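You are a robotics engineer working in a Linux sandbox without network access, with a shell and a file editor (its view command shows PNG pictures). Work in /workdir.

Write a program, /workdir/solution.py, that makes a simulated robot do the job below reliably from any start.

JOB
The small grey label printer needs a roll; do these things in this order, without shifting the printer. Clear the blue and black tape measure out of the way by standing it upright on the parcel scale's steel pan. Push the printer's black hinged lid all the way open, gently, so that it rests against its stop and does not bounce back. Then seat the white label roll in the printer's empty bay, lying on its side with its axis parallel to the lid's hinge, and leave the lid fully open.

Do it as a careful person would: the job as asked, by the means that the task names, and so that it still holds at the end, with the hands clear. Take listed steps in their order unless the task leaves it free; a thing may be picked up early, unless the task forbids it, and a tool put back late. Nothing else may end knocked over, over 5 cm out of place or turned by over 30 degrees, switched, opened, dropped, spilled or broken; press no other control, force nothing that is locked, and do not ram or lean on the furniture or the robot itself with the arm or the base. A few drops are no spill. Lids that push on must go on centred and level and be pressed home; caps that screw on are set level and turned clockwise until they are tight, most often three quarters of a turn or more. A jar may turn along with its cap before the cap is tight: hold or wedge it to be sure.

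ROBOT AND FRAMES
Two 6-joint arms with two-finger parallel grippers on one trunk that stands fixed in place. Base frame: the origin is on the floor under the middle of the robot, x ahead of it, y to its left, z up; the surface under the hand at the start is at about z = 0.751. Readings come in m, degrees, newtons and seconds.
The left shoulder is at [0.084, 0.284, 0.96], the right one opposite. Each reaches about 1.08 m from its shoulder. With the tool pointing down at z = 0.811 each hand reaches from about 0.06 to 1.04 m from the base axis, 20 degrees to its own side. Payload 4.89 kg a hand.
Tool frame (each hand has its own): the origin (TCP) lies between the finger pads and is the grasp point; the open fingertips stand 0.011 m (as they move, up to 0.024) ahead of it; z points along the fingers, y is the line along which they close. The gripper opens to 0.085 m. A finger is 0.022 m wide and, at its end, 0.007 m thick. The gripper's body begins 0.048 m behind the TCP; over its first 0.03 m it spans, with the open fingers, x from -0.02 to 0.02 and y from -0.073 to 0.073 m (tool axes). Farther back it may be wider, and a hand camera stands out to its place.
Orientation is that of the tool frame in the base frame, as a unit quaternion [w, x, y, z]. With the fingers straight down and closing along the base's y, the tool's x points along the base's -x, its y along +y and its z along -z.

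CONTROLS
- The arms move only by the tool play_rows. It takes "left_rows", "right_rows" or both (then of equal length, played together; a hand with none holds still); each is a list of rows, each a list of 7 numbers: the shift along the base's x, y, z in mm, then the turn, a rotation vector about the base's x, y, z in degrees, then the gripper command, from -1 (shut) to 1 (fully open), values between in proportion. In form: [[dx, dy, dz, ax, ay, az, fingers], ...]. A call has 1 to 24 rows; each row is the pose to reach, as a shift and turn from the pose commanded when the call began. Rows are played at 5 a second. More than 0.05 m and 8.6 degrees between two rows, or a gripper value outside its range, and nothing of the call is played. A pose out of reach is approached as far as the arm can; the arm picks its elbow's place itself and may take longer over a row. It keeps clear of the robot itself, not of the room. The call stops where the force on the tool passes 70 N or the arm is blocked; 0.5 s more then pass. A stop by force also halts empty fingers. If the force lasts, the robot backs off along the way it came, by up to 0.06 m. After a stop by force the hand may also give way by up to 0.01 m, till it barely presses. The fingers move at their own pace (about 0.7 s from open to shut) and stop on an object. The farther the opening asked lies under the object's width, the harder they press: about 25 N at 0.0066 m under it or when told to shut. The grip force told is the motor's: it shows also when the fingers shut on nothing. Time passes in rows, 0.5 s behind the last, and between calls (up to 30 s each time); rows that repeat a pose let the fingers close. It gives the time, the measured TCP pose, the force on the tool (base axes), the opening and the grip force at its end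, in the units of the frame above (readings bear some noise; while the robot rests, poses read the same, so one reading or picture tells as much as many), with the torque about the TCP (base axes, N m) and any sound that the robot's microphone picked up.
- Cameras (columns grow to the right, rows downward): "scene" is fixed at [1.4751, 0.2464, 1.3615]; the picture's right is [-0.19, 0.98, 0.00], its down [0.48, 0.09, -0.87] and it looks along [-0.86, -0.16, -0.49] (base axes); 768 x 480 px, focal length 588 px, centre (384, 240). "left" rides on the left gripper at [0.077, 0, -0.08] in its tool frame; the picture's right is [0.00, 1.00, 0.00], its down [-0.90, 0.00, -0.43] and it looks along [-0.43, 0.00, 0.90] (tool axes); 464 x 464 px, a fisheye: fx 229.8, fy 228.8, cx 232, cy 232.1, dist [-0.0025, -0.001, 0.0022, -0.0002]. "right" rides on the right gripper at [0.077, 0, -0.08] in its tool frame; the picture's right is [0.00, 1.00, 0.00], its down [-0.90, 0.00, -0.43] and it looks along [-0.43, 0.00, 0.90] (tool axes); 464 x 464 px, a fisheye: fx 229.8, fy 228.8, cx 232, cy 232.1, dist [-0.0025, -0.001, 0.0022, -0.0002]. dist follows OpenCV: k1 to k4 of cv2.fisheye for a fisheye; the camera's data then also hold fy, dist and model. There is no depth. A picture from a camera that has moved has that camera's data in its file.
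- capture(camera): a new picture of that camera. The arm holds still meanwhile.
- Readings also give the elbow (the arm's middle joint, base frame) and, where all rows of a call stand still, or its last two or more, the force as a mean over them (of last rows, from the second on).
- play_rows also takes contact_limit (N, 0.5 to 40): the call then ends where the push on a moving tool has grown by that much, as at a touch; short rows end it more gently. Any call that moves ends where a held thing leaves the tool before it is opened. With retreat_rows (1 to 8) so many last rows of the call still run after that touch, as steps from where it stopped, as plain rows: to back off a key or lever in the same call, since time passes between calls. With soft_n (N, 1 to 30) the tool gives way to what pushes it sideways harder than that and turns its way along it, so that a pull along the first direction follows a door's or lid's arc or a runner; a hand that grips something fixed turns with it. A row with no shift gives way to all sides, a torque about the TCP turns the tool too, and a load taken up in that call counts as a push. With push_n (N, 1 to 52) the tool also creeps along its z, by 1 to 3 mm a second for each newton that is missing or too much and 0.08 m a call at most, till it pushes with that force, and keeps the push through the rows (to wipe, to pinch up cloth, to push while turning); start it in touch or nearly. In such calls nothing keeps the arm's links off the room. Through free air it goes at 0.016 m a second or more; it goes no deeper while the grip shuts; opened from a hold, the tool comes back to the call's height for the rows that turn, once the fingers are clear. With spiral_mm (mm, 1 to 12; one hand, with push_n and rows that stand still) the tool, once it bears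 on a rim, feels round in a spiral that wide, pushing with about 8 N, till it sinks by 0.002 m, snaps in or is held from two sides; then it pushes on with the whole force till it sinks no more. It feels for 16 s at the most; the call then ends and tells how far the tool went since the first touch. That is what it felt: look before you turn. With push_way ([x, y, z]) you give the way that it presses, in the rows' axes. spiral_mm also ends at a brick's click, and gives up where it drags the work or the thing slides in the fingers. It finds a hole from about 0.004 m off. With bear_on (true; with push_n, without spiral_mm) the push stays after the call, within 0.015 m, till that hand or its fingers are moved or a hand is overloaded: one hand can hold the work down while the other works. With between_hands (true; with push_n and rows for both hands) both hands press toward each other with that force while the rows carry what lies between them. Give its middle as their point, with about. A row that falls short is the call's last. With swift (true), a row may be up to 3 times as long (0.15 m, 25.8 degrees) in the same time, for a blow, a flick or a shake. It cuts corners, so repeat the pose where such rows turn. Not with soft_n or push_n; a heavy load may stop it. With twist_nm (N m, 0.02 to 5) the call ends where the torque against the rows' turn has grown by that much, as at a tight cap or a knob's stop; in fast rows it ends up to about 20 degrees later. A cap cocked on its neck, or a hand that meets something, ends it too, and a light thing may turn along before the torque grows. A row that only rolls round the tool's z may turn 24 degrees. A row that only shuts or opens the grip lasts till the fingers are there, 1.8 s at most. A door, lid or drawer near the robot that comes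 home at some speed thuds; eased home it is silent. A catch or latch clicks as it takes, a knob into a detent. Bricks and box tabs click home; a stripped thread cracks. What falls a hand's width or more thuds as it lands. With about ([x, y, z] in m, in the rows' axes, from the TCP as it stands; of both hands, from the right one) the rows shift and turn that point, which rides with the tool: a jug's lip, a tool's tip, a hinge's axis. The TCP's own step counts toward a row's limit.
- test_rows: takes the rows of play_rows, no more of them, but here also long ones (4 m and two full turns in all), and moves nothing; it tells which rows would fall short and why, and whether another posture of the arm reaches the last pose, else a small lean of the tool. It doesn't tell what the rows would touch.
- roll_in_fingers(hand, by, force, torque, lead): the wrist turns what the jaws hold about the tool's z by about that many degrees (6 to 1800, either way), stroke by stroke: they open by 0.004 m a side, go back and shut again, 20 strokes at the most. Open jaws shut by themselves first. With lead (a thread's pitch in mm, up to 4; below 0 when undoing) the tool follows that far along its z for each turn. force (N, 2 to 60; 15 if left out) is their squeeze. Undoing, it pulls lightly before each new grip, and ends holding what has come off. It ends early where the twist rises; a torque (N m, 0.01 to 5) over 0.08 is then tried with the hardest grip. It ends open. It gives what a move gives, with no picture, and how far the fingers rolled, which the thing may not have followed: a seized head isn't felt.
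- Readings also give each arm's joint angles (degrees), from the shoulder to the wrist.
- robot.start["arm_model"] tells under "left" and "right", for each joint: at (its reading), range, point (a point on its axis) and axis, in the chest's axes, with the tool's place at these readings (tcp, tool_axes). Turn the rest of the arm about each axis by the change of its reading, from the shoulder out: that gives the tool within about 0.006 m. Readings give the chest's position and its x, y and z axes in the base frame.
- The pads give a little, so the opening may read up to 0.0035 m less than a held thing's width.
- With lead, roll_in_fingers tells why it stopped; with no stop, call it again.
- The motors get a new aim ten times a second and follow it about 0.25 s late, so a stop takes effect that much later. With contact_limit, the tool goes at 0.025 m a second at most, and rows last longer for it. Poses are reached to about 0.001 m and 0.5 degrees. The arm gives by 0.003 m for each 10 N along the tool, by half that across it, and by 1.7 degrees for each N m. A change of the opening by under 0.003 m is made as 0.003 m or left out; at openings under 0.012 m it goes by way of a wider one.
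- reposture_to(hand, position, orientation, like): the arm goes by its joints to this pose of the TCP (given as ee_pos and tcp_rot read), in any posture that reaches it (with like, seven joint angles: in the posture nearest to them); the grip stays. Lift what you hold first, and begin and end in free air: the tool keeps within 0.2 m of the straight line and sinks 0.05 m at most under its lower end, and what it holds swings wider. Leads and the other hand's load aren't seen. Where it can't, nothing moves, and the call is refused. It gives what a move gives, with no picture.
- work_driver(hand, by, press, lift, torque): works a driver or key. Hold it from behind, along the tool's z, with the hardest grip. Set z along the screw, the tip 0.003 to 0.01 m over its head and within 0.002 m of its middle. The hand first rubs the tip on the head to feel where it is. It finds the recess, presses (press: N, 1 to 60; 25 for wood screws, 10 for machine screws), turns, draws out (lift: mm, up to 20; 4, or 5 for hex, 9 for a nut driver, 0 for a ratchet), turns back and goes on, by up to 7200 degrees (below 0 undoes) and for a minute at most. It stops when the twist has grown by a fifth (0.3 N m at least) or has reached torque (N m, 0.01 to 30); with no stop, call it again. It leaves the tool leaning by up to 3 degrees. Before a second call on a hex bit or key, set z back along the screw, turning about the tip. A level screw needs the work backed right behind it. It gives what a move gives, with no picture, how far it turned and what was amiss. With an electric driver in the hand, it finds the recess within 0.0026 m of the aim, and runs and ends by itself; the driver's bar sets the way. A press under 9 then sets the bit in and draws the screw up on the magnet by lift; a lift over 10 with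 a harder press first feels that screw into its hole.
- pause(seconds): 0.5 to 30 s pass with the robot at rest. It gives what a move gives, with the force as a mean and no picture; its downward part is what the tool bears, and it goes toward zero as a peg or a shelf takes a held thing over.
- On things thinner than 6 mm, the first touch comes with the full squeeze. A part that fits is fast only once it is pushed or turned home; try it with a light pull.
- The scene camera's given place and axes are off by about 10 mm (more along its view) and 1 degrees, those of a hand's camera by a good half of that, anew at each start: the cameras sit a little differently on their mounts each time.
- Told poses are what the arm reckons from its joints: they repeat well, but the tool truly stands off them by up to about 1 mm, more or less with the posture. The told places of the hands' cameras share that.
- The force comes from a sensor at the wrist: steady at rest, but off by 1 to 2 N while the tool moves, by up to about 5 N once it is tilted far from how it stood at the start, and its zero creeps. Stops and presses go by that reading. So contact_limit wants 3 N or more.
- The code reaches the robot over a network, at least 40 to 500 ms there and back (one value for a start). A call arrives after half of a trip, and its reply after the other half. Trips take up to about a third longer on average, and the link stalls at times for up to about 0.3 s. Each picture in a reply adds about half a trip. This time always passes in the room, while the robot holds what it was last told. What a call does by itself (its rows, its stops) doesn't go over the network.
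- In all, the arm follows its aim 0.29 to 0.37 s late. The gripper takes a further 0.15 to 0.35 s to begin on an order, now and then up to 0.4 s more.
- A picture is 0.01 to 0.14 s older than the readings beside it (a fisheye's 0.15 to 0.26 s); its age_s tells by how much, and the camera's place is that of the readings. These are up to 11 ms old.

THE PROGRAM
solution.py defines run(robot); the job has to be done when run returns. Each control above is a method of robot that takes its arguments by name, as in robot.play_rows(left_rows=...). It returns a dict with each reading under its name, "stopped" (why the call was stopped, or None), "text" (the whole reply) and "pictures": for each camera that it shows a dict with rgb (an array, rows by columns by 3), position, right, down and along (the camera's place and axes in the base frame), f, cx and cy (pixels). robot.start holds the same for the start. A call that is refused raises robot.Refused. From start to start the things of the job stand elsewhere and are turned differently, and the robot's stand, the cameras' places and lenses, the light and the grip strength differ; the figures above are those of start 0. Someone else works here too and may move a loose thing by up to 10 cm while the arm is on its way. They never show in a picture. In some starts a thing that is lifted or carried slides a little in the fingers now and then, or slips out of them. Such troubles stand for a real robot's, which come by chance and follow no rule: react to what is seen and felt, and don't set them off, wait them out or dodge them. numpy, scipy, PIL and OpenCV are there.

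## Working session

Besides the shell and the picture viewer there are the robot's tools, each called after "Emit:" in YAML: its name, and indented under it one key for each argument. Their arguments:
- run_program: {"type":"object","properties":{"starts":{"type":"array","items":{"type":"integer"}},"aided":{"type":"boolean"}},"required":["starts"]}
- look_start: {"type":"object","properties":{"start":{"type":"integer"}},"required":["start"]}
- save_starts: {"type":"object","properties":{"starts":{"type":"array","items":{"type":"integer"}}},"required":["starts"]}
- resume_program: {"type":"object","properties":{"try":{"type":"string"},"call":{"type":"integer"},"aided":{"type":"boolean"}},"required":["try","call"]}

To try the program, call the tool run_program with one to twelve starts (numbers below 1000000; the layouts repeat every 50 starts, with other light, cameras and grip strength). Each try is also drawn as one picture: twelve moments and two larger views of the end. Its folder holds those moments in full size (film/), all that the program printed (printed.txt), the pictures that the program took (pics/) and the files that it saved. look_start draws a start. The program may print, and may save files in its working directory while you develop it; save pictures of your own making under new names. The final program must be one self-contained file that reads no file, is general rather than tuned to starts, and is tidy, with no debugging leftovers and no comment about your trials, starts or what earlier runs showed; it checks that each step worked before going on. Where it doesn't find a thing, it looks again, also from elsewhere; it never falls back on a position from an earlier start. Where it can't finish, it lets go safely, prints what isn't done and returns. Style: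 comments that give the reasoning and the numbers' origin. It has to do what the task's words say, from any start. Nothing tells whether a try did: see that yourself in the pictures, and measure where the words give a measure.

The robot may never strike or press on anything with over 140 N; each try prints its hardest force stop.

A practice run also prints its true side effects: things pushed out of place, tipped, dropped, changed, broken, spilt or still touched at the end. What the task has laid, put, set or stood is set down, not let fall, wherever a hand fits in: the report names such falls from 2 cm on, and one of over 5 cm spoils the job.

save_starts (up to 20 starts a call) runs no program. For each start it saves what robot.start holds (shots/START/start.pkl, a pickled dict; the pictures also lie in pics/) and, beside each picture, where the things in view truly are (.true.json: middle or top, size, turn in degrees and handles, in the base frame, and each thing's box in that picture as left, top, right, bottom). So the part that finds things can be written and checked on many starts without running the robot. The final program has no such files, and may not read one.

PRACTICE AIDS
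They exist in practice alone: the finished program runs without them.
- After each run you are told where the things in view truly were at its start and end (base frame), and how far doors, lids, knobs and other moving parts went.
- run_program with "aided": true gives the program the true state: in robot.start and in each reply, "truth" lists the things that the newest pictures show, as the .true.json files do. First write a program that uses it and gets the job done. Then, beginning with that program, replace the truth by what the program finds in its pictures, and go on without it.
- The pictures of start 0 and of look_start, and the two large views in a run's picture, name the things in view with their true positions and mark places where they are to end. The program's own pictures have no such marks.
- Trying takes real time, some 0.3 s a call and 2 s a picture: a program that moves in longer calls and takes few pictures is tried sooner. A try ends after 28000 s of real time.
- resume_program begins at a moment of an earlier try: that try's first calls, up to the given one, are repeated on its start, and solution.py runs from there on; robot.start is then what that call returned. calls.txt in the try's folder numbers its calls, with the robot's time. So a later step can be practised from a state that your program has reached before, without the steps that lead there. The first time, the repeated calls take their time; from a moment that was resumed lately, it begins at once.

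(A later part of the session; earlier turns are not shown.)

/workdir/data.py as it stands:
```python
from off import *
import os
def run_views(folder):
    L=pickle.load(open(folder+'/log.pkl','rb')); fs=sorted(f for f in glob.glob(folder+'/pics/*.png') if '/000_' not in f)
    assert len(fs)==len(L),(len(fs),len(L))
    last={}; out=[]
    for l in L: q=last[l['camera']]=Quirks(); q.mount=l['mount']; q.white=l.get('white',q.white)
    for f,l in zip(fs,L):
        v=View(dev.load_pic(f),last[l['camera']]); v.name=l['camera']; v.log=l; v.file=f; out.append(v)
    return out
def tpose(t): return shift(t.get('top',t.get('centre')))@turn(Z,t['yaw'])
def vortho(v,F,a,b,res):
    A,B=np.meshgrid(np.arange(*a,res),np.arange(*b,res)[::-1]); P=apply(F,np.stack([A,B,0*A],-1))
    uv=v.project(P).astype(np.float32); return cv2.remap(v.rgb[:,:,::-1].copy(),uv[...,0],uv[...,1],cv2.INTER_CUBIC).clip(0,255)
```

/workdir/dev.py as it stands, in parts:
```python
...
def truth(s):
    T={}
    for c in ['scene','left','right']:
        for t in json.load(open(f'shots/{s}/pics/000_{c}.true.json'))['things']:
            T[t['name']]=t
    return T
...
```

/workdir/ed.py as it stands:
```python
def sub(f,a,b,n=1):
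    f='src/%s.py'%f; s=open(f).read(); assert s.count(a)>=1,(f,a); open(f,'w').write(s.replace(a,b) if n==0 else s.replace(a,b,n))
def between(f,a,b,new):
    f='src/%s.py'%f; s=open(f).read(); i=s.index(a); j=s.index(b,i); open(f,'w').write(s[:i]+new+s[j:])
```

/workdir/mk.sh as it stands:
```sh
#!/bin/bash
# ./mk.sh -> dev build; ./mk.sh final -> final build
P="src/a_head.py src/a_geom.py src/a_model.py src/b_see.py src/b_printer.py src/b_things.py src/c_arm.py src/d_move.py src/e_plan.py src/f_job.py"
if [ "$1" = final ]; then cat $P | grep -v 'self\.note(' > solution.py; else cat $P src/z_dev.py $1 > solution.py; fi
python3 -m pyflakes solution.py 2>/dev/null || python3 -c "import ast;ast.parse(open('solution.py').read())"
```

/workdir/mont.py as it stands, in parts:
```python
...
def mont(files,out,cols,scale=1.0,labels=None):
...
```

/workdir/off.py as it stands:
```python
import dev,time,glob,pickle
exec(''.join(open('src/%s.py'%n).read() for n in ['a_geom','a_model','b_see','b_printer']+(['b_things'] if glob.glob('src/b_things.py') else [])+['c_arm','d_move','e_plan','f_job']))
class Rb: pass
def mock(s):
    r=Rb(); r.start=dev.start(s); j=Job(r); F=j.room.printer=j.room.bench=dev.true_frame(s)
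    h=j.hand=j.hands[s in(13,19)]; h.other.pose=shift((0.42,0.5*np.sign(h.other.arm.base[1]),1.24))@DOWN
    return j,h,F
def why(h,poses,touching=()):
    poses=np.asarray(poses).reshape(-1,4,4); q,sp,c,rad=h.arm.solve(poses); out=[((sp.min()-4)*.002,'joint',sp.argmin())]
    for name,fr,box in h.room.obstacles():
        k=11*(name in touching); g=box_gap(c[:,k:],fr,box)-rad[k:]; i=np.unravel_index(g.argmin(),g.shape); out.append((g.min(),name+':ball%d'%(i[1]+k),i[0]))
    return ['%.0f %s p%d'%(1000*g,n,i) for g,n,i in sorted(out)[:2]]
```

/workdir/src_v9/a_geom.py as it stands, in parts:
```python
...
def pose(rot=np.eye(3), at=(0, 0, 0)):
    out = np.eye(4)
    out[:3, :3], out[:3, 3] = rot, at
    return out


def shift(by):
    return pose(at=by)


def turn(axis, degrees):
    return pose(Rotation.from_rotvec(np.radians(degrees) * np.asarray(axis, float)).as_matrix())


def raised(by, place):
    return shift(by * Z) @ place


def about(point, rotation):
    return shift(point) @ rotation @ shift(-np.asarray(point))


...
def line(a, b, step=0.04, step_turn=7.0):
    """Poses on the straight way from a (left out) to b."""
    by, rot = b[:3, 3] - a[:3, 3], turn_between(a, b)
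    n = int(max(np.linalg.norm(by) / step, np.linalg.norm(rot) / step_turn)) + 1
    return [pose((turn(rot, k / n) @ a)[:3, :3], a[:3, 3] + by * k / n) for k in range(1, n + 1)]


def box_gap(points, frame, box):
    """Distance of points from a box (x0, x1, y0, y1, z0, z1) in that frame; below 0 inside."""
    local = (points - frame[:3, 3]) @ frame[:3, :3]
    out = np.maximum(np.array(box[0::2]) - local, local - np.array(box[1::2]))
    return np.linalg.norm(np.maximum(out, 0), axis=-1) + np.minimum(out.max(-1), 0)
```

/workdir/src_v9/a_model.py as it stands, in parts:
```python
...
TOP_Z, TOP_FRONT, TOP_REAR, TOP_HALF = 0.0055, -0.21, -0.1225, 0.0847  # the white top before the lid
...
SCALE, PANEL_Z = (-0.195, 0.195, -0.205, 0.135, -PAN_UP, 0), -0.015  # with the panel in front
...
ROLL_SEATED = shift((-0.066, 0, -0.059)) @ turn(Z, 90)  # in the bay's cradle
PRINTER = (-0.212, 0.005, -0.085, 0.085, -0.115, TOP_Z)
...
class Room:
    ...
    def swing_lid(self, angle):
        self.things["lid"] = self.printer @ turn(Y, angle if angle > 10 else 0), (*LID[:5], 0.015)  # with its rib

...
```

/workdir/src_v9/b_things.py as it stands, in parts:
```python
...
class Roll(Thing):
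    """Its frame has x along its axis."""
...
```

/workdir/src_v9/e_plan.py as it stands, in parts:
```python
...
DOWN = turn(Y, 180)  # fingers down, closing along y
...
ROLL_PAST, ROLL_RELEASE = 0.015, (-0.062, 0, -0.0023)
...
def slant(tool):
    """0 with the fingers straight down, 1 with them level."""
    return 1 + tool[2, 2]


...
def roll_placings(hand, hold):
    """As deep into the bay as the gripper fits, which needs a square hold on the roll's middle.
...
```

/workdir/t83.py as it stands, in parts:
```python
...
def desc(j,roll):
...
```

Emit:
run_program:
  starts: [40,41,42,43,44,45,46,47,48,49]

```text
start 40: the program ran to its end; ended at 617 s after 200 calls; force stops 0; side effects: none; picture: runs/046_start40/film.png
truly, at the start (base frame, m): tape measure middle [0.951, 0.146, 0.899], turned -87.0 degrees; scale platter top [0.793, -0.117, 0.801], turned 8.0 degrees; printer lid middle [0.949, 0.146, 0.86], turned to -0.0 degrees (shut 0.0, open 100.0); label roll middle [0.353, -0.037, 0.781], turned 90.0 degrees; bench lamp switch middle [0.566, 0.366, 1.135], turned to 8.0 degrees (shut -8.0, open 8.0); daylight lamp box middle [0.63, -0.409, 0.854], turned -87.0 degrees; print button middle [0.834, 0.185, 0.868], slid to -0.0 (shut 0.0, open 0.003)
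truly, at the end (base frame, m): tape measure middle [0.794, -0.114, 0.834], turned -152.0 degrees; scale platter top [0.793, -0.117, 0.801], turned 8.0 degrees; printer lid middle [1.021, 0.145, 0.92], turned to 99.9 degrees (shut 0.0, open 100.0); label roll middle [0.944, 0.148, 0.8], turned 92.0 degrees; long carton flap middle [0.747, -0.724, 1.043], turned to 120.0 degrees (shut 0.0, open 120.0); daylight lamp box middle [0.634, -0.544, 0.854], turned -82.0 degrees; daylight lamp box middle [0.63, -0.409, 0.854], turned -87.0 degrees
truly, parts that move: printer lid turns from 0 (shut) to 100 (open) degrees: -0 at the start, -0 to 100 on the way, 99.9 at the end; bench lamp switch turns from -8 (shut) to 8 (open) degrees: 8 at the start, 8 to 8 on the way, 8 at the end; print button slides from 0 (shut) to 3 (open) mm: -0 at the start, -0 to -0 on the way, -0 at the end; long carton flap turns from 0 (shut) to 120 (open) degrees: 120 at the start, 120 to 120 on the way, 120 at the end; printer switch turns from -8 (shut) to 8 (open) degrees: -8 at the start, -8 to -8 on the way, -8 at the end; tare button slides from 0 (shut) to 3 (open) mm: -0 at the start, -0 to -0 on the way, -0 at the end; scale switch turns from -8 (shut) to 8 (open) degrees: 8 at the start, 8 to 8 on the way, 8 at the end; long carton flap turns from 0 (shut) to 120 (open) degrees: -0.2 at the start, -0.2 to -0.2 on the way, -0.2 at the end

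start 41: the program ran to its end; ended at 361 s after 125 calls; force stops 0; side effects: none; picture: runs/046_start41/film.png
truly, at the start (base frame, m): tape measure middle [0.861, 0.251, 0.906], turned -86.0 degrees; scale platter top [0.829, -0.082, 0.81], turned -86.0 degrees; printer lid middle [0.859, 0.251, 0.868], turned to -0.0 degrees (shut 0.0, open 100.0); label roll middle [0.53, 0.053, 0.789], turned 161.0 degrees; bench lamp switch middle [0.471, 0.463, 1.142], turned to 8.0 degrees (shut -8.0, open 8.0); daylight lamp box middle [0.553, -0.311, 0.862], turned -86.0 degrees; tare button middle [0.669, -0.155, 0.797], slid to -0.0 (shut 0.0, open 0.003); short carton flap middle [0.807, -0.35, 1.046], turned to 120.0 degrees (shut 0.0, open 120.0); scale switch middle [0.674, -0.22, 0.797], turned to 8.0 degrees (shut -8.0, open 8.0); print button middle [0.743, 0.288, 0.876], slid to -0.0 (shut 0.0, open 0.003); cleaning rag middle [0.354, 0.338, 0.75], its own corners [[0.212, 0.375, 0.75], [0.213, 0.372, 0.752], [0.468, 0.424, 0.752], [0.468, 0.426, 0.75]], 52% lying open; parcel scale middle [0.799, -0.084, 0.781], turned -86.0 degrees; daylight lamp box middle [0.56, -0.446, 0.862], turned -81.0 degrees; printer switch middle [0.749, 0.199, 0.876], turned to -8.0 degrees (shut -8.0, open 8.0)
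truly, at the end (base frame, m): tape measure middle [0.828, -0.083, 0.843], turned -146.0 degrees; scale platter top [0.829, -0.082, 0.81], turned -86.0 degrees; printer lid middle [0.932, 0.257, 0.928], turned to 100.0 degrees (shut 0.0, open 100.0); label roll middle [0.855, 0.251, 0.808], turned -86.0 degrees; bench lamp switch middle [0.471, 0.463, 1.142], turned to 8.0 degrees (shut -8.0, open 8.0); long carton flap middle [0.677, -0.623, 1.051], turned to 120.0 degrees (shut 0.0, open 120.0); daylight lamp box middle [0.56, -0.446, 0.862], turned -81.0 degrees; daylight lamp box middle [0.572, -0.58, 0.862], turned -90.0 degrees; daylight lamp box middle [0.553, -0.311, 0.862], turned -86.0 degrees
truly, parts that move: printer lid turns from 0 (shut) to 100 (open) degrees: -0 at the start, -0 to 100 on the way, 100 at the end; bench lamp switch turns from -8 (shut) to 8 (open) degrees: 8 at the start, 8 to 8 on the way, 8 at the end; tare button slides from 0 (shut) to 3 (open) mm: -0 at the start, -0 to -0 on the way, -0 at the end; short carton flap turns from 0 (shut) to 120 (open) degrees: 120 at the start, 120 to 120 on the way, 120 at the end; scale switch turns from -8 (shut) to 8 (open) degrees: 8 at the start, 8 to 8 on the way, 8 at the end; print button slides from 0 (shut) to 3 (open) mm: -0 at the start, -0 to -0 on the way, -0 at the end; printer switch turns from -8 (shut) to 8 (open) degrees: -8 at the start, -8 to -8 on the way, -8 at the end; long carton flap turns from 0 (shut) to 120 (open) degrees: 120 at the start, 120 to 120 on the way, 120 at the end

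start 42: the program ran to its end; ended at 424 s after 138 calls; force stops 0; side effects: none; picture: runs/046_start42/film.png
truly, at the start (base frame, m): tape measure middle [0.912, 0.085, 0.914], turned -95.0 degrees; scale platter top [0.693, -0.207, 0.816], turned 171.0 degrees; printer lid middle [0.91, 0.086, 0.875], turned to -0.0 degrees (shut 0.0, open 100.0); label roll middle [0.338, 0.076, 0.797], turned 139.0 degrees; daylight lamp box middle [0.521, -0.423, 0.87], turned -95.0 degrees; short carton flap middle [0.767, -0.5, 1.054], turned to 120.0 degrees (shut 0.0, open 120.0); parcel scale middle [0.698, -0.177, 0.787], turned 171.0 degrees; scale switch middle [0.592, -0.026, 0.803], turned to 8.0 degrees (shut -8.0, open 8.0); tare button middle [0.656, -0.036, 0.803], slid to -0.0 (shut 0.0, open 0.003); cleaning rag middle [0.424, 0.249, 0.758], its own corners [[0.289, 0.307, 0.758], [0.29, 0.304, 0.759], [0.549, 0.316, 0.759], [0.55, 0.318, 0.758]], 52% lying open; printer switch middle [0.794, 0.05, 0.884], turned to -8.0 degrees (shut -8.0, open 8.0); print button middle [0.801, 0.14, 0.884], slid to -0.0 (shut 0.0, open 0.003); daylight lamp box middle [0.508, -0.558, 0.87], turned -90.0 degrees
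truly, at the end (base frame, m): tape measure middle [0.687, -0.21, 0.85], turned -150.0 degrees; scale platter top [0.693, -0.207, 0.816], turned 171.0 degrees; printer lid middle [0.983, 0.079, 0.936], turned to 100.0 degrees (shut 0.0, open 100.0); label roll middle [0.906, 0.087, 0.816], turned -95.0 degrees; long carton flap middle [0.597, -0.751, 1.059], turned to 120.0 degrees (shut 0.0, open 120.0); daylight lamp box middle [0.508, -0.558, 0.87], turned -90.0 degrees; daylight lamp box middle [0.521, -0.423, 0.87], turned -95.0 degrees; short carton flap middle [0.767, -0.5, 1.054], turned to 120.0 degrees (shut 0.0, open 120.0); daylight lamp box middle [0.499, -0.692, 0.87], turned -99.0 degrees
truly, parts that move: printer lid turns from 0 (shut) to 100 (open) degrees: -0 at the start, -0 to 100 on the way, 100 at the end; short carton flap turns from 0 (shut) to 120 (open) degrees: 120 at the start, 120 to 120 on the way, 120 at the end; scale switch turns from -8 (shut) to 8 (open) degrees: 8 at the start, 8 to 8 on the way, 8 at the end; tare button slides from 0 (shut) to 3 (open) mm: -0 at the start, -0 to -0 on the way, -0 at the end; printer switch turns from -8 (shut) to 8 (open) degrees: -8 at the start, -8 to -8 on the way, -8 at the end; print button slides from 0 (shut) to 3 (open) mm: -0 at the start, -0 to -0 on the way, -0 at the end; long carton flap turns from 0 (shut) to 120 (open) degrees: 120 at the start, 120 to 120 on the way, 120 at the end; long carton flap turns from 0 (shut) to 120 (open) degrees: 120 at the start, 120 to 120 on the way, 120 at the end

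start 43: the program ran to its end; ended at 362 s after 126 calls; force stops 0; side effects: none; picture: runs/046_start43/film.png
truly, at the start (base frame, m): tape measure middle [0.869, 0.205, 0.9], turned -92.0 degrees; scale platter top [0.801, -0.123, 0.804], turned -92.0 degrees; printer lid middle [0.867, 0.205, 0.862], turned to -0.0 degrees (shut 0.0, open 100.0); label roll middle [0.536, -0.058, 0.783], turned -89.0 degrees; bench lamp switch middle [0.504, 0.457, 1.136], turned to 8.0 degrees (shut -8.0, open 8.0); short carton flap middle [0.75, -0.387, 1.04], turned to 120.0 degrees (shut 0.0, open 120.0); daylight lamp box middle [0.502, -0.321, 0.856], turned -92.0 degrees; tare button middle [0.634, -0.178, 0.791], slid to -0.0 (shut 0.0, open 0.003); scale switch middle [0.632, -0.243, 0.791], turned to 8.0 degrees (shut -8.0, open 8.0); daylight lamp box middle [0.494, -0.456, 0.856], turned -87.0 degrees; daylight lamp box middle [0.69, -0.458, 0.867], turned -2.0 degrees; parcel scale middle [0.771, -0.122, 0.775], turned -92.0 degrees
truly, at the end (base frame, m): tape measure middle [0.795, -0.117, 0.837], turned -151.0 degrees; scale platter top [0.801, -0.123, 0.804], turned -92.0 degrees; printer lid middle [0.94, 0.202, 0.922], turned to 99.9 degrees (shut 0.0, open 100.0); label roll middle [0.863, 0.204, 0.802], turned -92.0 degrees; bench lamp switch middle [0.504, 0.457, 1.136], turned to 8.0 degrees (shut -8.0, open 8.0); long carton flap middle [0.592, -0.645, 1.045], turned to 120.0 degrees (shut 0.0, open 120.0); daylight lamp box middle [0.494, -0.456, 0.856], turned -87.0 degrees; daylight lamp box middle [0.492, -0.591, 0.856], turned -96.0 degrees; short carton flap middle [0.75, -0.387, 1.04], turned to 120.0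 degrees (shut 0.0, open 120.0); daylight lamp box middle [0.502, -0.321, 0.856], turned -92.0 degrees; daylight lamp box middle [0.484, -0.721, 0.856], turned -89.0 degrees
truly, parts that move: printer lid turns from 0 (shut) to 100 (open) degrees: -0 at the start, -0 to 100 on the way, 99.9 at the end; bench lamp switch turns from -8 (shut) to 8 (open) degrees: 8 at the start, 8 to 8 on the way, 8 at the end; short carton flap turns from 0 (shut) to 120 (open) degrees: 120 at the start, 120 to 120 on the way, 120 at the end; tare button slides from 0 (shut) to 3 (open) mm: -0 at the start, -0 to -0 on the way, -0 at the end; scale switch turns from -8 (shut) to 8 (open) degrees: 8 at the start, 8 to 8 on the way, 8 at the end; long carton flap turns from 0 (shut) to 120 (open) degrees: 120 at the start, 120 to 120 on the way, 120 at the end; printer switch turns from -8 (shut) to 8 (open) degrees: -8 at the start, -8 to -8 on the way, -8 at the end; print button slides from 0 (shut) to 3 (open) mm: -0 at the start, -0 to -0 on the way, -0 at the end

start 44: the program ran to its end; ended at 895 s after 331 calls; force stops 0; side effects: none; picture: runs/046_start44/film.png
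truly, at the start (base frame, m): tape measure middle [0.915, 0.144, 0.898], turned -95.0 degrees; scale platter top [0.835, -0.243, 0.802], turned -98.0 degrees; printer lid middle [0.913, 0.145, 0.859], turned to -0.0 degrees (shut 0.0, open 100.0); label roll middle [0.392, -0.007, 0.781], turned -18.0 degrees; bench lamp switch middle [0.563, 0.414, 1.134], turned to 8.0 degrees (shut -8.0, open 8.0); cleaning rag middle [0.428, 0.31, 0.742], its own corners [[0.293, 0.368, 0.742], [0.294, 0.365, 0.743], [0.554, 0.377, 0.743], [0.554, 0.379, 0.742]], 52% lying open; print button middle [0.805, 0.2, 0.868], slid to -0.0 (shut 0.0, open 0.003); daylight lamp box middle [0.523, -0.363, 0.854], turned -95.0 degrees; printer switch middle [0.797, 0.11, 0.868], turned to -8.0 degrees (shut -8.0, open 8.0)
truly, at the end (base frame, m): tape measure middle [0.784, -0.184, 0.835], turned 144.0 degrees; scale platter top [0.835, -0.243, 0.802], turned -98.0 degrees; printer lid middle [0.987, 0.139, 0.92], turned to 100.0 degrees (shut 0.0, open 100.0); label roll middle [0.909, 0.146, 0.826], turned -95.0 degrees; long carton flap middle [0.597, -0.69, 1.043], turned to 120.0 degrees (shut 0.0, open 120.0); daylight lamp box middle [0.509, -0.497, 0.854], turned -90.0 degrees; short carton flap middle [0.768, -0.44, 1.038], turned to 120.0 degrees (shut 0.0, open 120.0); daylight lamp box middle [0.5, -0.632, 0.854], turned -99.0 degrees; daylight lamp box middle [0.523, -0.363, 0.854], turned -95.0 degrees
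truly, parts that move: printer lid turns from 0 (shut) to 100 (open) degrees: -0 at the start, -0 to 100 on the way, 100 at the end; bench lamp switch turns from -8 (shut) to 8 (open) degrees: 8 at the start, 8 to 8 on the way, 8 at the end; print button slides from 0 (shut) to 3 (open) mm: -0 at the start, -0 to -0 on the way, -0 at the end; printer switch turns from -8 (shut) to 8 (open) degrees: -8 at the start, -8 to -8 on the way, -8 at the end; long carton flap turns from 0 (shut) to 120 (open) degrees: 120 at the start, 120 to 120 on the way, 120 at the end; short carton flap turns from 0 (shut) to 120 (open) degrees: 120 at the start, 120 to 120 on the way, 120 at the end; tare button slides from 0 (shut) to 3 (open) mm: -0 at the start, -0 to -0 on the way, -0 at the end; long carton flap turns from 0 (shut) to 120 (open) degrees: 120 at the start, 120 to 120 on the way, 120 at the end
Giving up: the arm has no room or reach to take the roll. Not done: seat the roll.

start 45: the program ran to its end; ended at 478 s after 152 calls; force stops 0; side effects: none; picture: runs/046_start45/film.png
truly, at the start (base frame, m): tape measure middle [0.933, 0.168, 0.913], turned -95.0 degrees; scale platter top [0.768, -0.171, 0.816], turned 82.0 degrees; printer lid middle [0.931, 0.168, 0.874], turned to -0.0 degrees (shut 0.0, open 100.0); label roll middle [0.418, -0.175, 0.795], turned 113.0 degrees; bench lamp switch middle [0.58, 0.437, 1.149], turned to 8.0 degrees (shut -8.0, open 8.0); daylight lamp box middle [0.543, -0.34, 0.868], turned -95.0 degrees; short carton flap middle [0.788, -0.417, 1.052], turned to 120.0 degrees (shut 0.0, open 120.0); cleaning rag middle [0.446, 0.331, 0.757], its own corners [[0.31, 0.39, 0.756], [0.312, 0.386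, 0.758], [0.571, 0.399, 0.758], [0.571, 0.401, 0.756]], 52% lying open; daylight lamp box middle [0.529, -0.475, 0.868], turned -90.0 degrees; print button middle [0.823, 0.223, 0.882], slid to -0.0 (shut 0.0, open 0.003); printer switch middle [0.815, 0.133, 0.883], turned to -8.0 degrees (shut -8.0, open 8.0); parcel scale middle [0.798, -0.176, 0.787], turned 82.0 degrees; daylight lamp box middle [0.725, -0.485, 0.879], turned -5.0 degrees
truly, at the end (base frame, m): tape measure middle [0.718, -0.166, 0.85], turned -118.0 degrees; scale platter top [0.768, -0.171, 0.816], turned 82.0 degrees; printer lid middle [1.005, 0.161, 0.934], turned to 100.0 degrees (shut 0.0, open 100.0); label roll middle [0.928, 0.166, 0.814], turned 85.0 degrees; long carton flap middle [0.618, -0.668, 1.057], turned to 120.0 degrees (shut 0.0, open 120.0); daylight lamp box middle [0.529, -0.475, 0.868], turned -90.0 degrees; daylight lamp box middle [0.52, -0.61, 0.868], turned -99.0 degrees; short carton flap middle [0.788, -0.417, 1.052], turned to 120.0 degrees (shut 0.0, open 120.0); daylight lamp box middle [0.543, -0.34, 0.868], turned -95.0 degrees
truly, parts that move: printer lid turns from 0 (shut) to 100 (open) degrees: -0 at the start, -0 to 100 on the way, 100 at the end; bench lamp switch turns from -8 (shut) to 8 (open) degrees: 8 at the start, 8 to 8 on the way, 8 at the end; short carton flap turns from 0 (shut) to 120 (open) degrees: 120 at the start, 120 to 120 on the way, 120 at the end; print button slides from 0 (shut) to 3 (open) mm: -0 at the start, -0 to -0 on the way, -0 at the end; printer switch turns from -8 (shut) to 8 (open) degrees: -8 at the start, -8 to -8 on the way, -8 at the end; long carton flap turns from 0 (shut) to 120 (open) degrees: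 120 at the start, 120 to 120 on the way, 120 at the end; scale switch turns from -8 (shut) to 8 (open) degrees: 8 at the start, 8 to 8 on the way, 8 at the end; tare button slides from 0 (shut) to 3 (open) mm: -0 at the start, -0 to -0 on the way, -0 at the end

start 46: the program ran to its end; ended at 387 s after 139 calls; force stops 0; side effects: none; picture: runs/046_start46/film.png
truly, at the start (base frame, m): tape measure middle [0.894, 0.179, 0.916], turned -94.0 degrees; scale platter top [0.724, -0.116, 0.82], turned 173.0 degrees; printer lid middle [0.892, 0.179, 0.877], turned to -0.0 degrees (shut 0.0, open 100.0); label roll middle [0.308, 0.0, 0.799], turned -108.0 degrees; bench lamp switch middle [0.535, 0.439, 1.152], turned to 8.0 degrees (shut -8.0, open 8.0); cleaning rag middle [0.403, 0.331, 0.76], its own corners [[0.266, 0.386, 0.76], [0.268, 0.383, 0.761], [0.527, 0.402, 0.761], [0.527, 0.404, 0.76]], 52% lying open; daylight lamp box middle [0.515, -0.338, 0.872], turned -94.0 degrees; print button middle [0.782, 0.231, 0.886], slid to -0.0 (shut 0.0, open 0.003); printer switch middle [0.777, 0.141, 0.886], turned to -8.0 degrees (shut -8.0, open 8.0); scale switch middle [0.617, 0.062, 0.807], turned to 8.0 degrees (shut -8.0, open 8.0)
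truly, at the end (base frame, m): tape measure middle [0.718, -0.122, 0.853], turned -108.0 degrees; scale platter top [0.723, -0.117, 0.819], turned 173.0 degrees; printer lid middle [0.967, 0.176, 0.938], turned to 100.0 degrees (shut 0.0, open 100.0); label roll middle [0.889, 0.182, 0.818], turned -93.0 degrees; long carton flap middle [0.597, -0.664, 1.061], turned to 120.0 degrees (shut 0.0, open 120.0); daylight lamp box middle [0.504, -0.473, 0.872], turned -89.0 degrees; daylight lamp box middle [0.499, -0.608, 0.872], turned -98.0 degrees; short carton flap middle [0.762, -0.41, 1.056], turned to 120.0 degrees (shut 0.0, open 120.0); daylight lamp box middle [0.515, -0.338, 0.872], turned -94.0 degrees; daylight lamp box middle [0.489, -0.737, 0.872], turned -91.0 degrees
truly, parts that move: printer lid turns from 0 (shut) to 100 (open) degrees: -0 at the start, -0 to 100 on the way, 100 at the end; bench lamp switch turns from -8 (shut) to 8 (open) degrees: 8 at the start, 8 to 8 on the way, 8 at the end; print button slides from 0 (shut) to 3 (open) mm: -0 at the start, -0 to -0 on the way, -0 at the end; printer switch turns from -8 (shut) to 8 (open) degrees: -8 at the start, -8 to -8 on the way, -8 at the end; scale switch turns from -8 (shut) to 8 (open) degrees: 8 at the start, 8 to 8 on the way, 8 at the end; long carton flap turns from 0 (shut) to 120 (open) degrees: 120 at the start, 120 to 120 on the way, 120 at the end; short carton flap turns from 0 (shut) to 120 (open) degrees: 120 at the start, 120 to 120 on the way, 120 at the end; tare button slides from 0 (shut) to 3 (open) mm: -0 at the start, -0 to -0 on the way, -0 at the end

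start 47: the program ran to its end; ended at 399 s after 132 calls; force stops 0; side effects: none; picture: runs/046_start47/film.png
truly, at the start (base frame, m): tape measure middle [0.894, 0.242, 0.912], turned -86.0 degrees; scale platter top [0.865, -0.091, 0.815], turned -86.0 degrees; printer lid middle [0.893, 0.242, 0.873], turned to -0.0 degrees (shut 0.0, open 100.0); label roll middle [0.317, 0.054, 0.794], turned 56.0 degrees; bench lamp switch middle [0.502, 0.45, 1.148], turned to 8.0 degrees (shut -8.0, open 8.0); daylight lamp box middle [0.591, -0.323, 0.867], turned -86.0 degrees; cleaning rag middle [0.387, 0.324, 0.756], its own corners [[0.244, 0.359, 0.755], [0.245, 0.356, 0.757], [0.499, 0.411, 0.757], [0.499, 0.413, 0.755]], 52% lying open; short carton flap middle [0.846, -0.359, 1.052], turned to 120.0 degrees (shut 0.0, open 120.0); print button middle [0.776, 0.278, 0.882], slid to -0.0 (shut 0.0, open 0.003); tare button middle [0.707, -0.166, 0.803], slid to -0.0 (shut 0.0, open 0.003); printer switch middle [0.783, 0.188, 0.882], turned to -8.0 degrees (shut -8.0, open 8.0); scale switch middle [0.712, -0.231, 0.803], turned to 8.0 degrees (shut -8.0, open 8.0); daylight lamp box middle [0.6, -0.458, 0.867], turned -81.0 degrees
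truly, at the end (base frame, m): tape measure middle [0.867, -0.094, 0.849], turned -166.0 degrees; scale platter top [0.865, -0.091, 0.815], turned -86.0 degrees; printer lid middle [0.965, 0.247, 0.933], turned to 100.0 degrees (shut 0.0, open 100.0); label roll middle [0.888, 0.239, 0.814], turned 94.0 degrees; bench lamp switch middle [0.502, 0.45, 1.148], turned to 8.0 degrees (shut -8.0, open 8.0); long carton flap middle [0.719, -0.634, 1.057], turned to 120.0 degrees (shut 0.0, open 120.0); daylight lamp box middle [0.6, -0.458, 0.867], turned -81.0 degrees; daylight lamp box middle [0.613, -0.592, 0.867], turned -90.0 degrees; daylight lamp box middle [0.591, -0.323, 0.867], turned -86.0 degrees
truly, parts that move: printer lid turns from 0 (shut) to 100 (open) degrees: -0 at the start, -0 to 100 on the way, 100 at the end; bench lamp switch turns from -8 (shut) to 8 (open) degrees: 8 at the start, 8 to 8 on the way, 8 at the end; short carton flap turns from 0 (shut) to 120 (open) degrees: 120 at the start, 120 to 120 on the way, 120 at the end; print button slides from 0 (shut) to 3 (open) mm: -0 at the start, -0 to -0 on the way, -0 at the end; tare button slides from 0 (shut) to 3 (open) mm: -0 at the start, -0 to -0 on the way, -0 at the end; printer switch turns from -8 (shut) to 8 (open) degrees: -8 at the start, -8 to -8 on the way, -8 at the end; scale switch turns from -8 (shut) to 8 (open) degrees: 8 at the start, 8 to 8 on the way, 8 at the end; long carton flap turns from 0 (shut) to 120 (open) degrees: 120 at the start, 120 to 120 on the way, 120 at the end

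start 48: the program ran to its end; ended at 337 s after 121 calls; force stops 0; side effects: none; picture: runs/046_start48/film.png
truly, at the start (base frame, m): tape measure middle [0.878, 0.166, 0.915], turned -90.0 degrees; scale platter top [0.825, -0.165, 0.818], turned -90.0 degrees; printer lid middle [0.876, 0.166, 0.876], turned to -0.0 degrees (shut 0.0, open 100.0); label roll middle [0.52, 0.022, 0.797], turned -151.0 degrees; bench lamp switch middle [0.501, 0.4, 1.151], turned to 8.0 degrees (shut -8.0, open 8.0); daylight lamp box middle [0.536, -0.377, 0.87], turned -90.0 degrees; short carton flap middle [0.788, -0.431, 1.055], turned to 120.0 degrees (shut 0.0, open 120.0); cleaning rag middle [0.377, 0.283, 0.759], its own corners [[0.237, 0.328, 0.758], [0.239, 0.325, 0.76], [0.495, 0.362, 0.76], [0.496, 0.364, 0.758]], 52% lying open; tare button middle [0.662, -0.228, 0.806], slid to -0.0 (shut 0.0, open 0.003); print button middle [0.763, 0.21, 0.885], slid to -0.0 (shut 0.0, open 0.003); scale switch middle [0.662, -0.293, 0.806], turned to 8.0 degrees (shut -8.0, open 8.0); printer switch middle [0.763, 0.12, 0.885], turned to -8.0 degrees (shut -8.0, open 8.0)
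truly, at the end (base frame, m): tape measure middle [0.828, -0.165, 0.852], turned -170.0 degrees; scale platter top [0.825, -0.165, 0.818], turned -90.0 degrees; printer lid middle [0.949, 0.165, 0.936], turned to 100.0 degrees (shut 0.0, open 100.0); label roll middle [0.872, 0.168, 0.816], turned -90.0 degrees; long carton flap middle [0.642, -0.696, 1.059], turned to 120.0 degrees (shut 0.0, open 120.0); daylight lamp box middle [0.535, -0.512, 0.87], turned -85.0 degrees; daylight lamp box middle [0.536, -0.377, 0.87], turned -90.0 degrees; daylight lamp box middle [0.539, -0.647, 0.87], turned -94.0 degrees; short carton flap middle [0.788, -0.431, 1.055], turned to 120.0 degrees (shut 0.0, open 120.0)
truly, parts that move: printer lid turns from 0 (shut) to 100 (open) degrees: -0 at the start, -0 to 100 on the way, 100 at the end; bench lamp switch turns from -8 (shut) to 8 (open) degrees: 8 at the start, 8 to 8 on the way, 8 at the end; short carton flap turns from 0 (shut) to 120 (open) degrees: 120 at the start, 120 to 120 on the way, 120 at the end; tare button slides from 0 (shut) to 3 (open) mm: -0 at the start, -0 to -0 on the way, -0 at the end; print button slides from 0 (shut) to 3 (open) mm: -0 at the start, -0 to -0 on the way, -0 at the end; scale switch turns from -8 (shut) to 8 (open) degrees: 8 at the start, 8 to 8 on the way, 8 at the end; printer switch turns from -8 (shut) to 8 (open) degrees: -8 at the start, -8 to -8 on the way, -8 at the end; long carton flap turns from 0 (shut) to 120 (open) degrees: 120 at the start, 120 to 120 on the way, 120 at the end

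start 49: the program ran to its end; ended at 446 s after 141 calls; force stops 0; side effects: none; picture: runs/046_start49/film.png
truly, at the start (base frame, m): tape measure middle [0.877, 0.189, 0.911], turned -93.0 degrees; scale platter top [0.802, -0.169, 0.814], turned -92.0 degrees; printer lid middle [0.875, 0.189, 0.872], turned to -0.0 degrees (shut 0.0, open 100.0); label roll middle [0.381, 0.155, 0.793], turned 2.0 degrees; bench lamp switch middle [0.515, 0.446, 1.147], turned to 8.0 degrees (shut -8.0, open 8.0); print button middle [0.764, 0.24, 0.881], slid to -0.0 (shut 0.0, open 0.003); printer switch middle [0.76, 0.15, 0.881], turned to -8.0 degrees (shut -8.0, open 8.0); cleaning rag middle [0.384, 0.336, 0.755], its own corners [[0.247, 0.389, 0.754], [0.248, 0.386, 0.756], [0.507, 0.408, 0.756], [0.507, 0.41, 0.754]], 52% lying open; daylight lamp box middle [0.504, -0.332, 0.866], turned -93.0 degrees; tare button middle [0.636, -0.225, 0.802], slid to -0.0 (shut 0.0, open 0.003); short carton flap middle [0.752, -0.401, 1.051], turned to 120.0 degrees (shut 0.0, open 120.0); label printer middle [0.793, 0.194, 0.817], turned -93.0 degrees
truly, at the end (base frame, m): tape measure middle [0.796, -0.164, 0.848], turned 150.0 degrees; printer lid middle [0.949, 0.187, 0.932], turned to 100.0 degrees (shut 0.0, open 100.0); label roll middle [0.871, 0.188, 0.812], turned 87.0 degrees; long carton flap middle [0.59, -0.657, 1.056], turned to 120.0 degrees (shut 0.0, open 120.0); daylight lamp box middle [0.495, -0.467, 0.866], turned -88.0 degrees; daylight lamp box middle [0.491, -0.602, 0.866], turned -97.0 degrees; short carton flap middle [0.752, -0.401, 1.051], turned to 120.0 degrees (shut 0.0, open 120.0); daylight lamp box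 middle [0.504, -0.332, 0.866], turned -93.0 degrees; daylight lamp box middle [0.482, -0.732, 0.866], turned -90.0 degrees
truly, parts that move: printer lid turns from 0 (shut) to 100 (open) degrees: -0 at the start, -0 to 100 on the way, 100 at the end; bench lamp switch turns from -8 (shut) to 8 (open) degrees: 8 at the start, 8 to 8 on the way, 8 at the end; print button slides from 0 (shut) to 3 (open) mm: -0 at the start, -0 to -0 on the way, -0 at the end; printer switch turns from -8 (shut) to 8 (open) degrees: -8 at the start, -8 to -8 on the way, -8 at the end; tare button slides from 0 (shut) to 3 (open) mm: -0 at the start, -0 to -0 on the way, -0 at the end; short carton flap turns from 0 (shut) to 120 (open) degrees: 120 at the start, 120 to 120 on the way, 120 at the end; long carton flap turns from 0 (shut) to 120 (open) degrees: 120 at the start, 120 to 120 on the way, 120 at the end; long carton flap turns from 0 (shut) to 120 (open) degrees: 120 at the start, 120 to 120 on the way, 120 at the end
```

View /workdir/runs/046_start44/film.png

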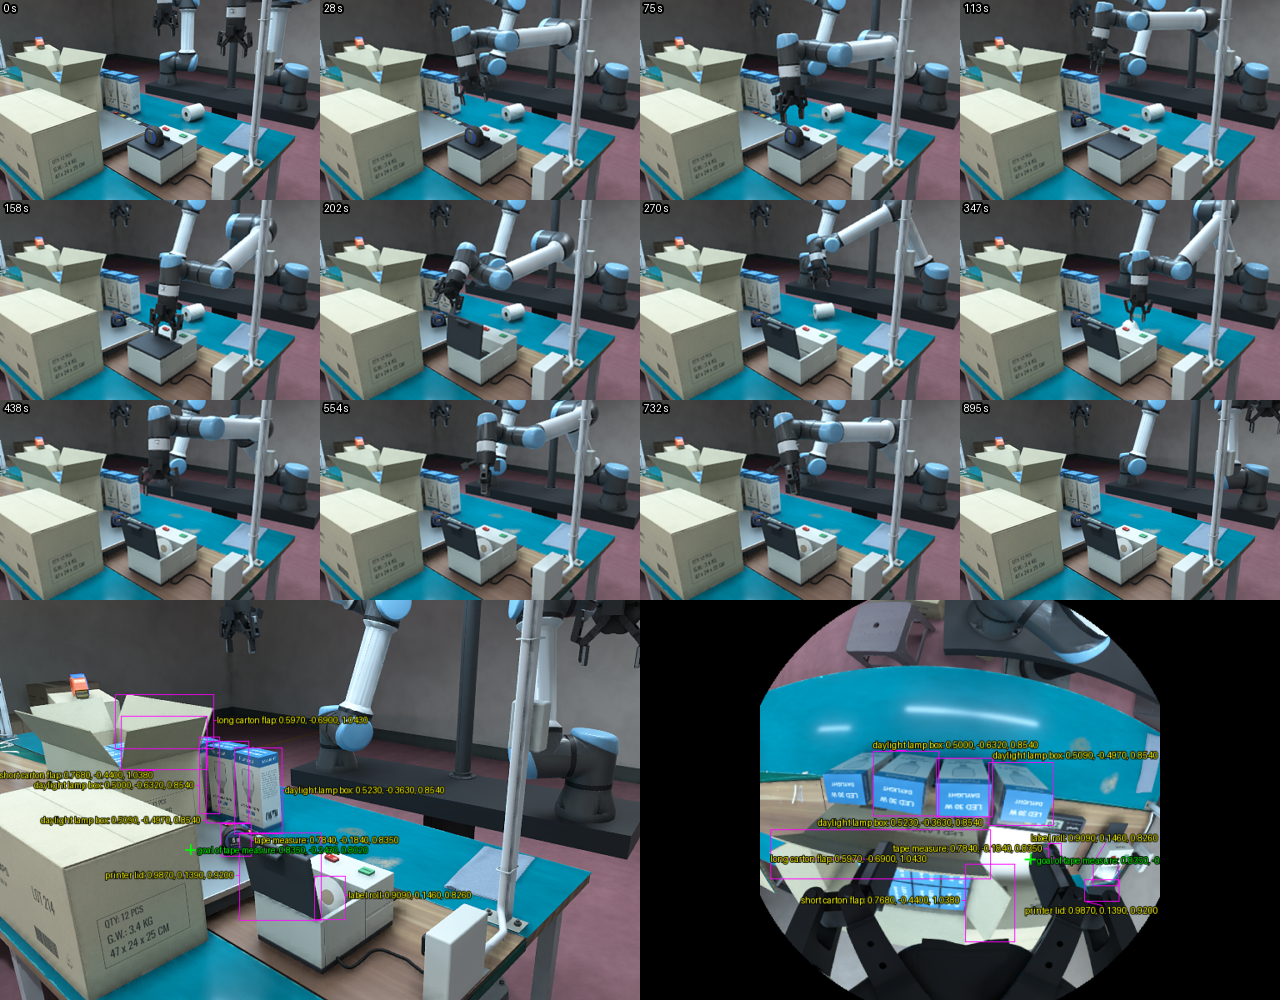

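```bash
cd /workdir && cp solution.py final_v2.py; ls runs/046_start44; ls runs/046_start44/pics/*.png | wc -l; grep -n capture runs/046_start44/calls.txt | awk '{print $1}' | cut -d: -f2 | head -50 | tr '\n' ' '; cat mont.py
```

```text
calls.txt
film
film.png
pics
printed.txt
solution.py
107
3 6 10 12 14 16 18 21 23 25 37 39 41 44 46 48 87 89 92 94 96 98 100 103 105 108 117 119 122 124 126 135 137 140 143 145 156 159 161 163 165 168 170 172 174 177 179 181 183 186 import sys,cv2,numpy as np
def mont(files,out,cols,scale=1.0,labels=None):
    ims=[cv2.imread(f) if isinstance(f,str) else f for f in files]
    ims=[cv2.resize(i,None,fx=scale,fy=scale,interpolation=cv2.INTER_AREA if scale<1 else cv2.INTER_CUBIC) for i in ims]
    h=max(i.shape[0] for i in ims);w=max(i.shape[1] for i in ims)
    rows=(len(ims)+cols-1)//cols
    M=np.zeros((rows*h,cols*w,3),np.uint8)
    for k,i in enumerate(ims):
        i=i.copy()
        if labels: cv2.putText(i,str(labels[k]),(4,18),0,0.6,(0,255,255),2)
        M[(k//cols)*h:(k//cols)*h+i.shape[0],(k%cols)*w:(k%cols)*w+i.shape[1]]=i
    cv2.imwrite(out,M)
```

```bash
cd /workdir && python3 - <<'E'
from mont import *
import glob
fs=sorted(f for f in glob.glob('runs/046_start44/pics/*.png') if '/000_' not in f)
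ims=[cv2.imread(fs[k])[60:330,100:370] for k in (35,36,37,38,39,40)]
mont(ims,'m.png',3,1.6)
E
sed -n 105,118p runs/046_start44/calls.txt | tr '\n' ';'; sed -n 144,157p runs/046_start44/calls.txt | tr '\n' ';'; cat mkreplay.py | head -30
```

```text
105 269.6 s capture;106 279.8 s play_rows;107 281.3 s play_rows;108 281.6 s capture;109 282.6 s play_rows;110 286.3 s play_rows;111 288.4 s play_rows;112 289.9 s play_rows;113 291.9 s play_rows;114 295.2 s play_rows;115 298.1 s play_rows;116 302.2 s play_rows;117 302.3 s capture;118 306.8 s play_rows;144 385.9 s play_rows;145 386.0 s capture;146 387.0 s play_rows;147 390.5 s play_rows;148 392.4 s play_rows;149 393.9 s play_rows;150 404.6 s play_rows;151 406.5 s play_rows;152 410.6 s play_rows;153 413.1 s play_rows;154 416.0 s play_rows;155 419.4 s play_rows;156 419.5 s capture;157 425.4 s play_rows;import pickle,sys
run,a,b,step=sys.argv[1],int(sys.argv[2]),int(sys.argv[3]),int(sys.argv[4])
C=[k for n,name,k,r in pickle.load(open('runs/%s/calls.pkl'%run,'rb')) if a<=n<=b]
open('solution.py','w').write('''import numpy as np
from scipy.spatial.transform import Rotation as R
C=%r
def run(robot):
    p0=None
    for k in C:
        rows=np.array(k['left_rows']); base=np.zeros(7)
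        for i in range(0,len(rows),%d):
            part=rows[i:i+%d]
            new=[[*(r[:3]-base[:3]),*(R.from_rotvec(r[3:6],degrees=True)*R.from_rotvec(base[3:6],degrees=True).inv()).as_rotvec(degrees=True),r[6]] for r in part]; base=part[-1]
            r=robot.play_rows(left_rows=np.array(new).tolist(),contact_limit=10)
            T={t['name']:t for t in r['truth']}; t=T.get('printer lid')
            if t:
                p0=np.array(t['pivot']) if p0 is None else p0
                print(t['now'],((t['pivot']-p0)*1000).round(),r['left_force'],r['left_ft_torque'],r['left_finger_gap'],file=open('notes.txt','a'))
            robot.capture(camera='left')
'''%(C,step,step))
```

View /workdir/m.png

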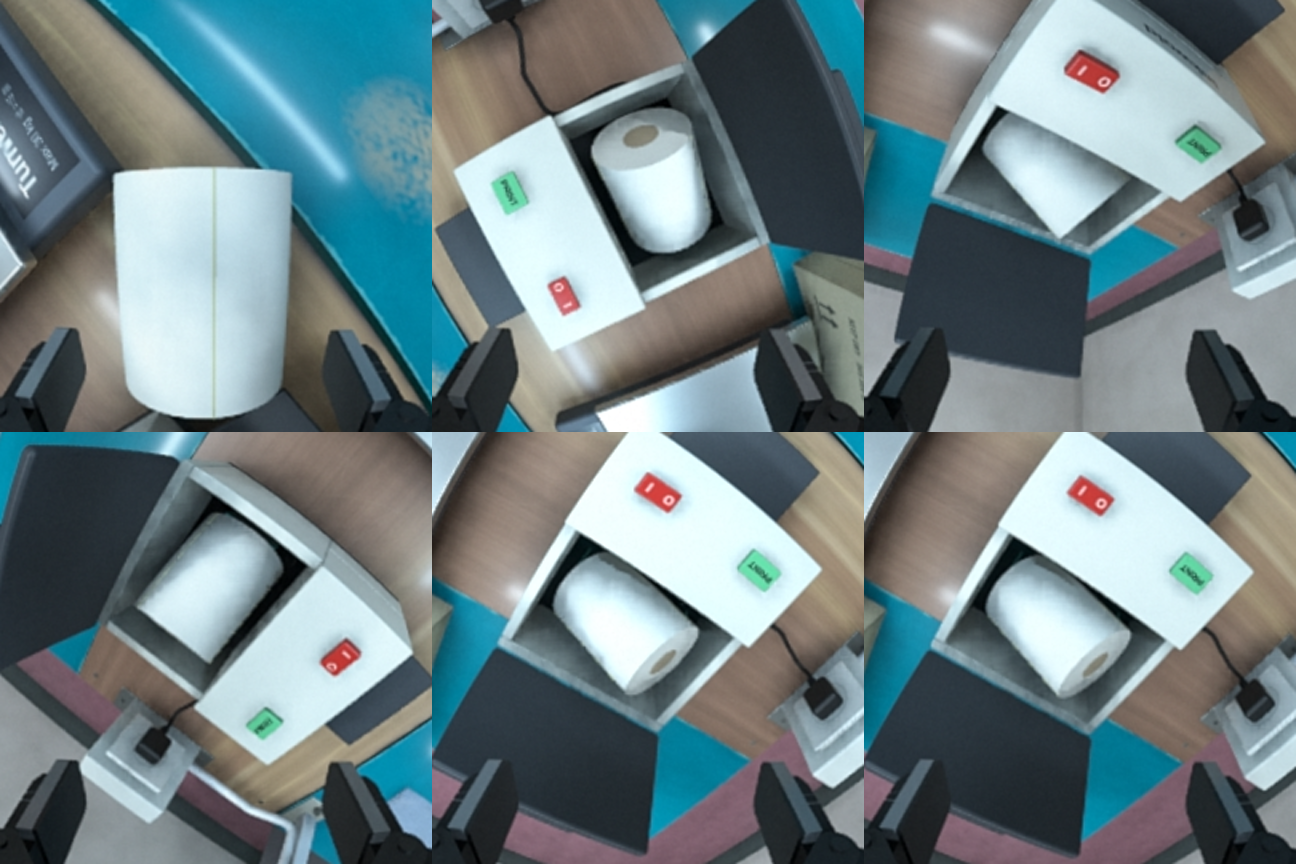

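```bash
cd /workdir && cat > t91.py <<'E'
from data import *
V=run_views('runs/045_start213'); 
im=0
for v in V[5:]:
    H=v.log['hand']; F=H@pose(np.array([Y,Z,X]).T,(0.012,0,0))
    im=im+vortho(v,F,(-0.09,0.09),(-0.06,0.02),0.0002)/len(V[5:])
im=(255*(im/255)**0.55).astype(np.uint8)
px=lambda y,z:(int((y+0.09)/0.0002),int((0.02-z)/0.0002))
for y in np.arange(-0.08,0.081,0.01): cv2.line(im,px(y,0.02),px(y,-0.06),(0,200,200),1); cv2.putText(im,'%.0f'%(1000*y),px(y,0.016),0,0.4,(0,0,255))
for z in np.arange(-0.05,0.011,0.01): cv2.line(im,px(-0.09,z),px(0.09,z),(0,200,200),1); cv2.putText(im,'%.0f'%(1000*z),px(0,z),0,0.4,(0,0,255))
cv2.imwrite('m.png',im)
E
python3 t91.py
```

```text
(no output)
```

View /workdir/m.png

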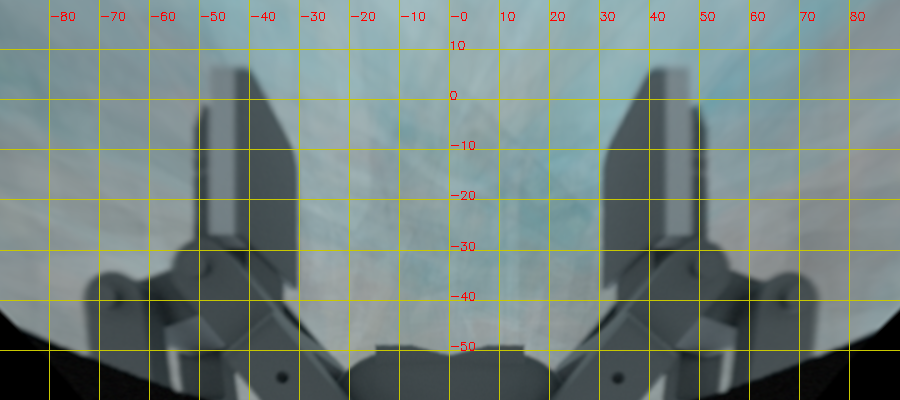

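```bash
cd /workdir && cat > e_tmp.py <<'E'
from ed import *
between('c_arm','GRIPPER_BALLS = (','HAND_BALLS = np','''GRIPPER_BALLS = ([(x, y, z, 0.0065) for x in (-0.005, 0.005) for y in (-0.046, 0.046) for z in (0.005, -0.004, -0.013, -0.022)]
                 + [(0, y, z, 0.024) for y in (-0.052, 0.052) for z in (-0.045, -0.075)] + [(0, 0, -0.07, 0.03)])
''')
between('e_plan','def roll_placings(hand, hold):','def roll_stopovers','''def roll_placings(hand, hold):
    """As deep into the bay as the gripper fits, which needs a square hold. On a long way the roll
    stays level only if held by its middle; one that lies askew in the bay is levelled just over it.

    The hand leans to the front, away from the open lid, and lines the roll up before it is over the bay.
    Where the elbow needs more room, it leans farther, turning about the bay's front edge.
    """
    printer = hand.room.printer
    there = box_gap(hand.room.things[Roll.name][0][:3, 3], printer, PRINTER) < 0
    for way, more in itertools.product((90, -90), (0, 4, 8)) if slant(hold) < 0.05 and (there or abs(hold[0, 3]) < 0.01) else ():
        seat = printer @ about((TOP_REAR, 0, TOP_Z), turn(Y, -more)) @ shift(ROLL_RELEASE) @ turn(Y, -13) @ turn(Z, way) @ hold
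        before, above = (shift(back * printer[:3, 0]) @ raised(0.09, seat) for back in (-0.11, -0.012))
        yield 0.003 * more, [above if there else before, seat, above], printer @ ROLL_SEATED


''')
E
python3 e_tmp.py; sed -i 's/k=11\*(name in touching)/k=len(GRIPPER_BALLS)*(name in touching)/' off.py; cat > t92.py <<'E'
from t83 import *
def one(s):
    j,h,F=mock(s); T=dev.truth(s); room=j.room
    h.pose=h.aim=shift((0.5,0.2*np.sign(h.arm.base[1]),1.15))@DOWN
    room.pan=tpose(T['scale platter']); room.things['scale']=room.pan,SCALE; room.swing_lid(100)
    out=[s]
    for u in (-0.064,-0.066,-0.068):
      for tilt in (30,-30):
        roll=F@shift((u,0,-0.033))@turn(Z,90)@turn(Y,tilt)
        out.append(desc(j,roll))
    return out
with Pool(2) as p:
    for l in p.imap(one,(0,4,5,13,14,35)): print(*l)
E
python3 t92.py 2>/dev/null
```

```text
0 sa36p6l24t11 ua36p6l18t15 sa36p6l24t11 ua36p6l18t15 sa36p6l24t11 ua36p6l12t19
4 --6 printer:ball16 p1 --6 printer:ball18 p1 --6 printer:ball16 p1 --6 printer:ball18 p1 --6 printer:ball16 p1 --6 printer:ball18 p1
5 sa36p6l30t9 ua36p6l12t20 sa36p6l30t9 ua36p6l12t20 sa36p6l30t9 ua36p6l12t20
13 ua36p6l18t15 ua36p6l18t15 ua36p6l18t15 ua36p6l18t15 ua36p6l6t24 ua36p6l6t24
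14 sa36p6l42t14 --4 printer:ball18 p1 sa36p6l42t14 ua36p6l0t30 sa36p6l42t14 ua36p6l0t30
35 sa36p6l24t11 ua36p6l12t20 sa36p6l24t11 ua36p6l12t20 sa36p6l24t11 ua36p6l12t20
```

```bash
cd /workdir && ./mk.sh
```

```text
(no output)
```

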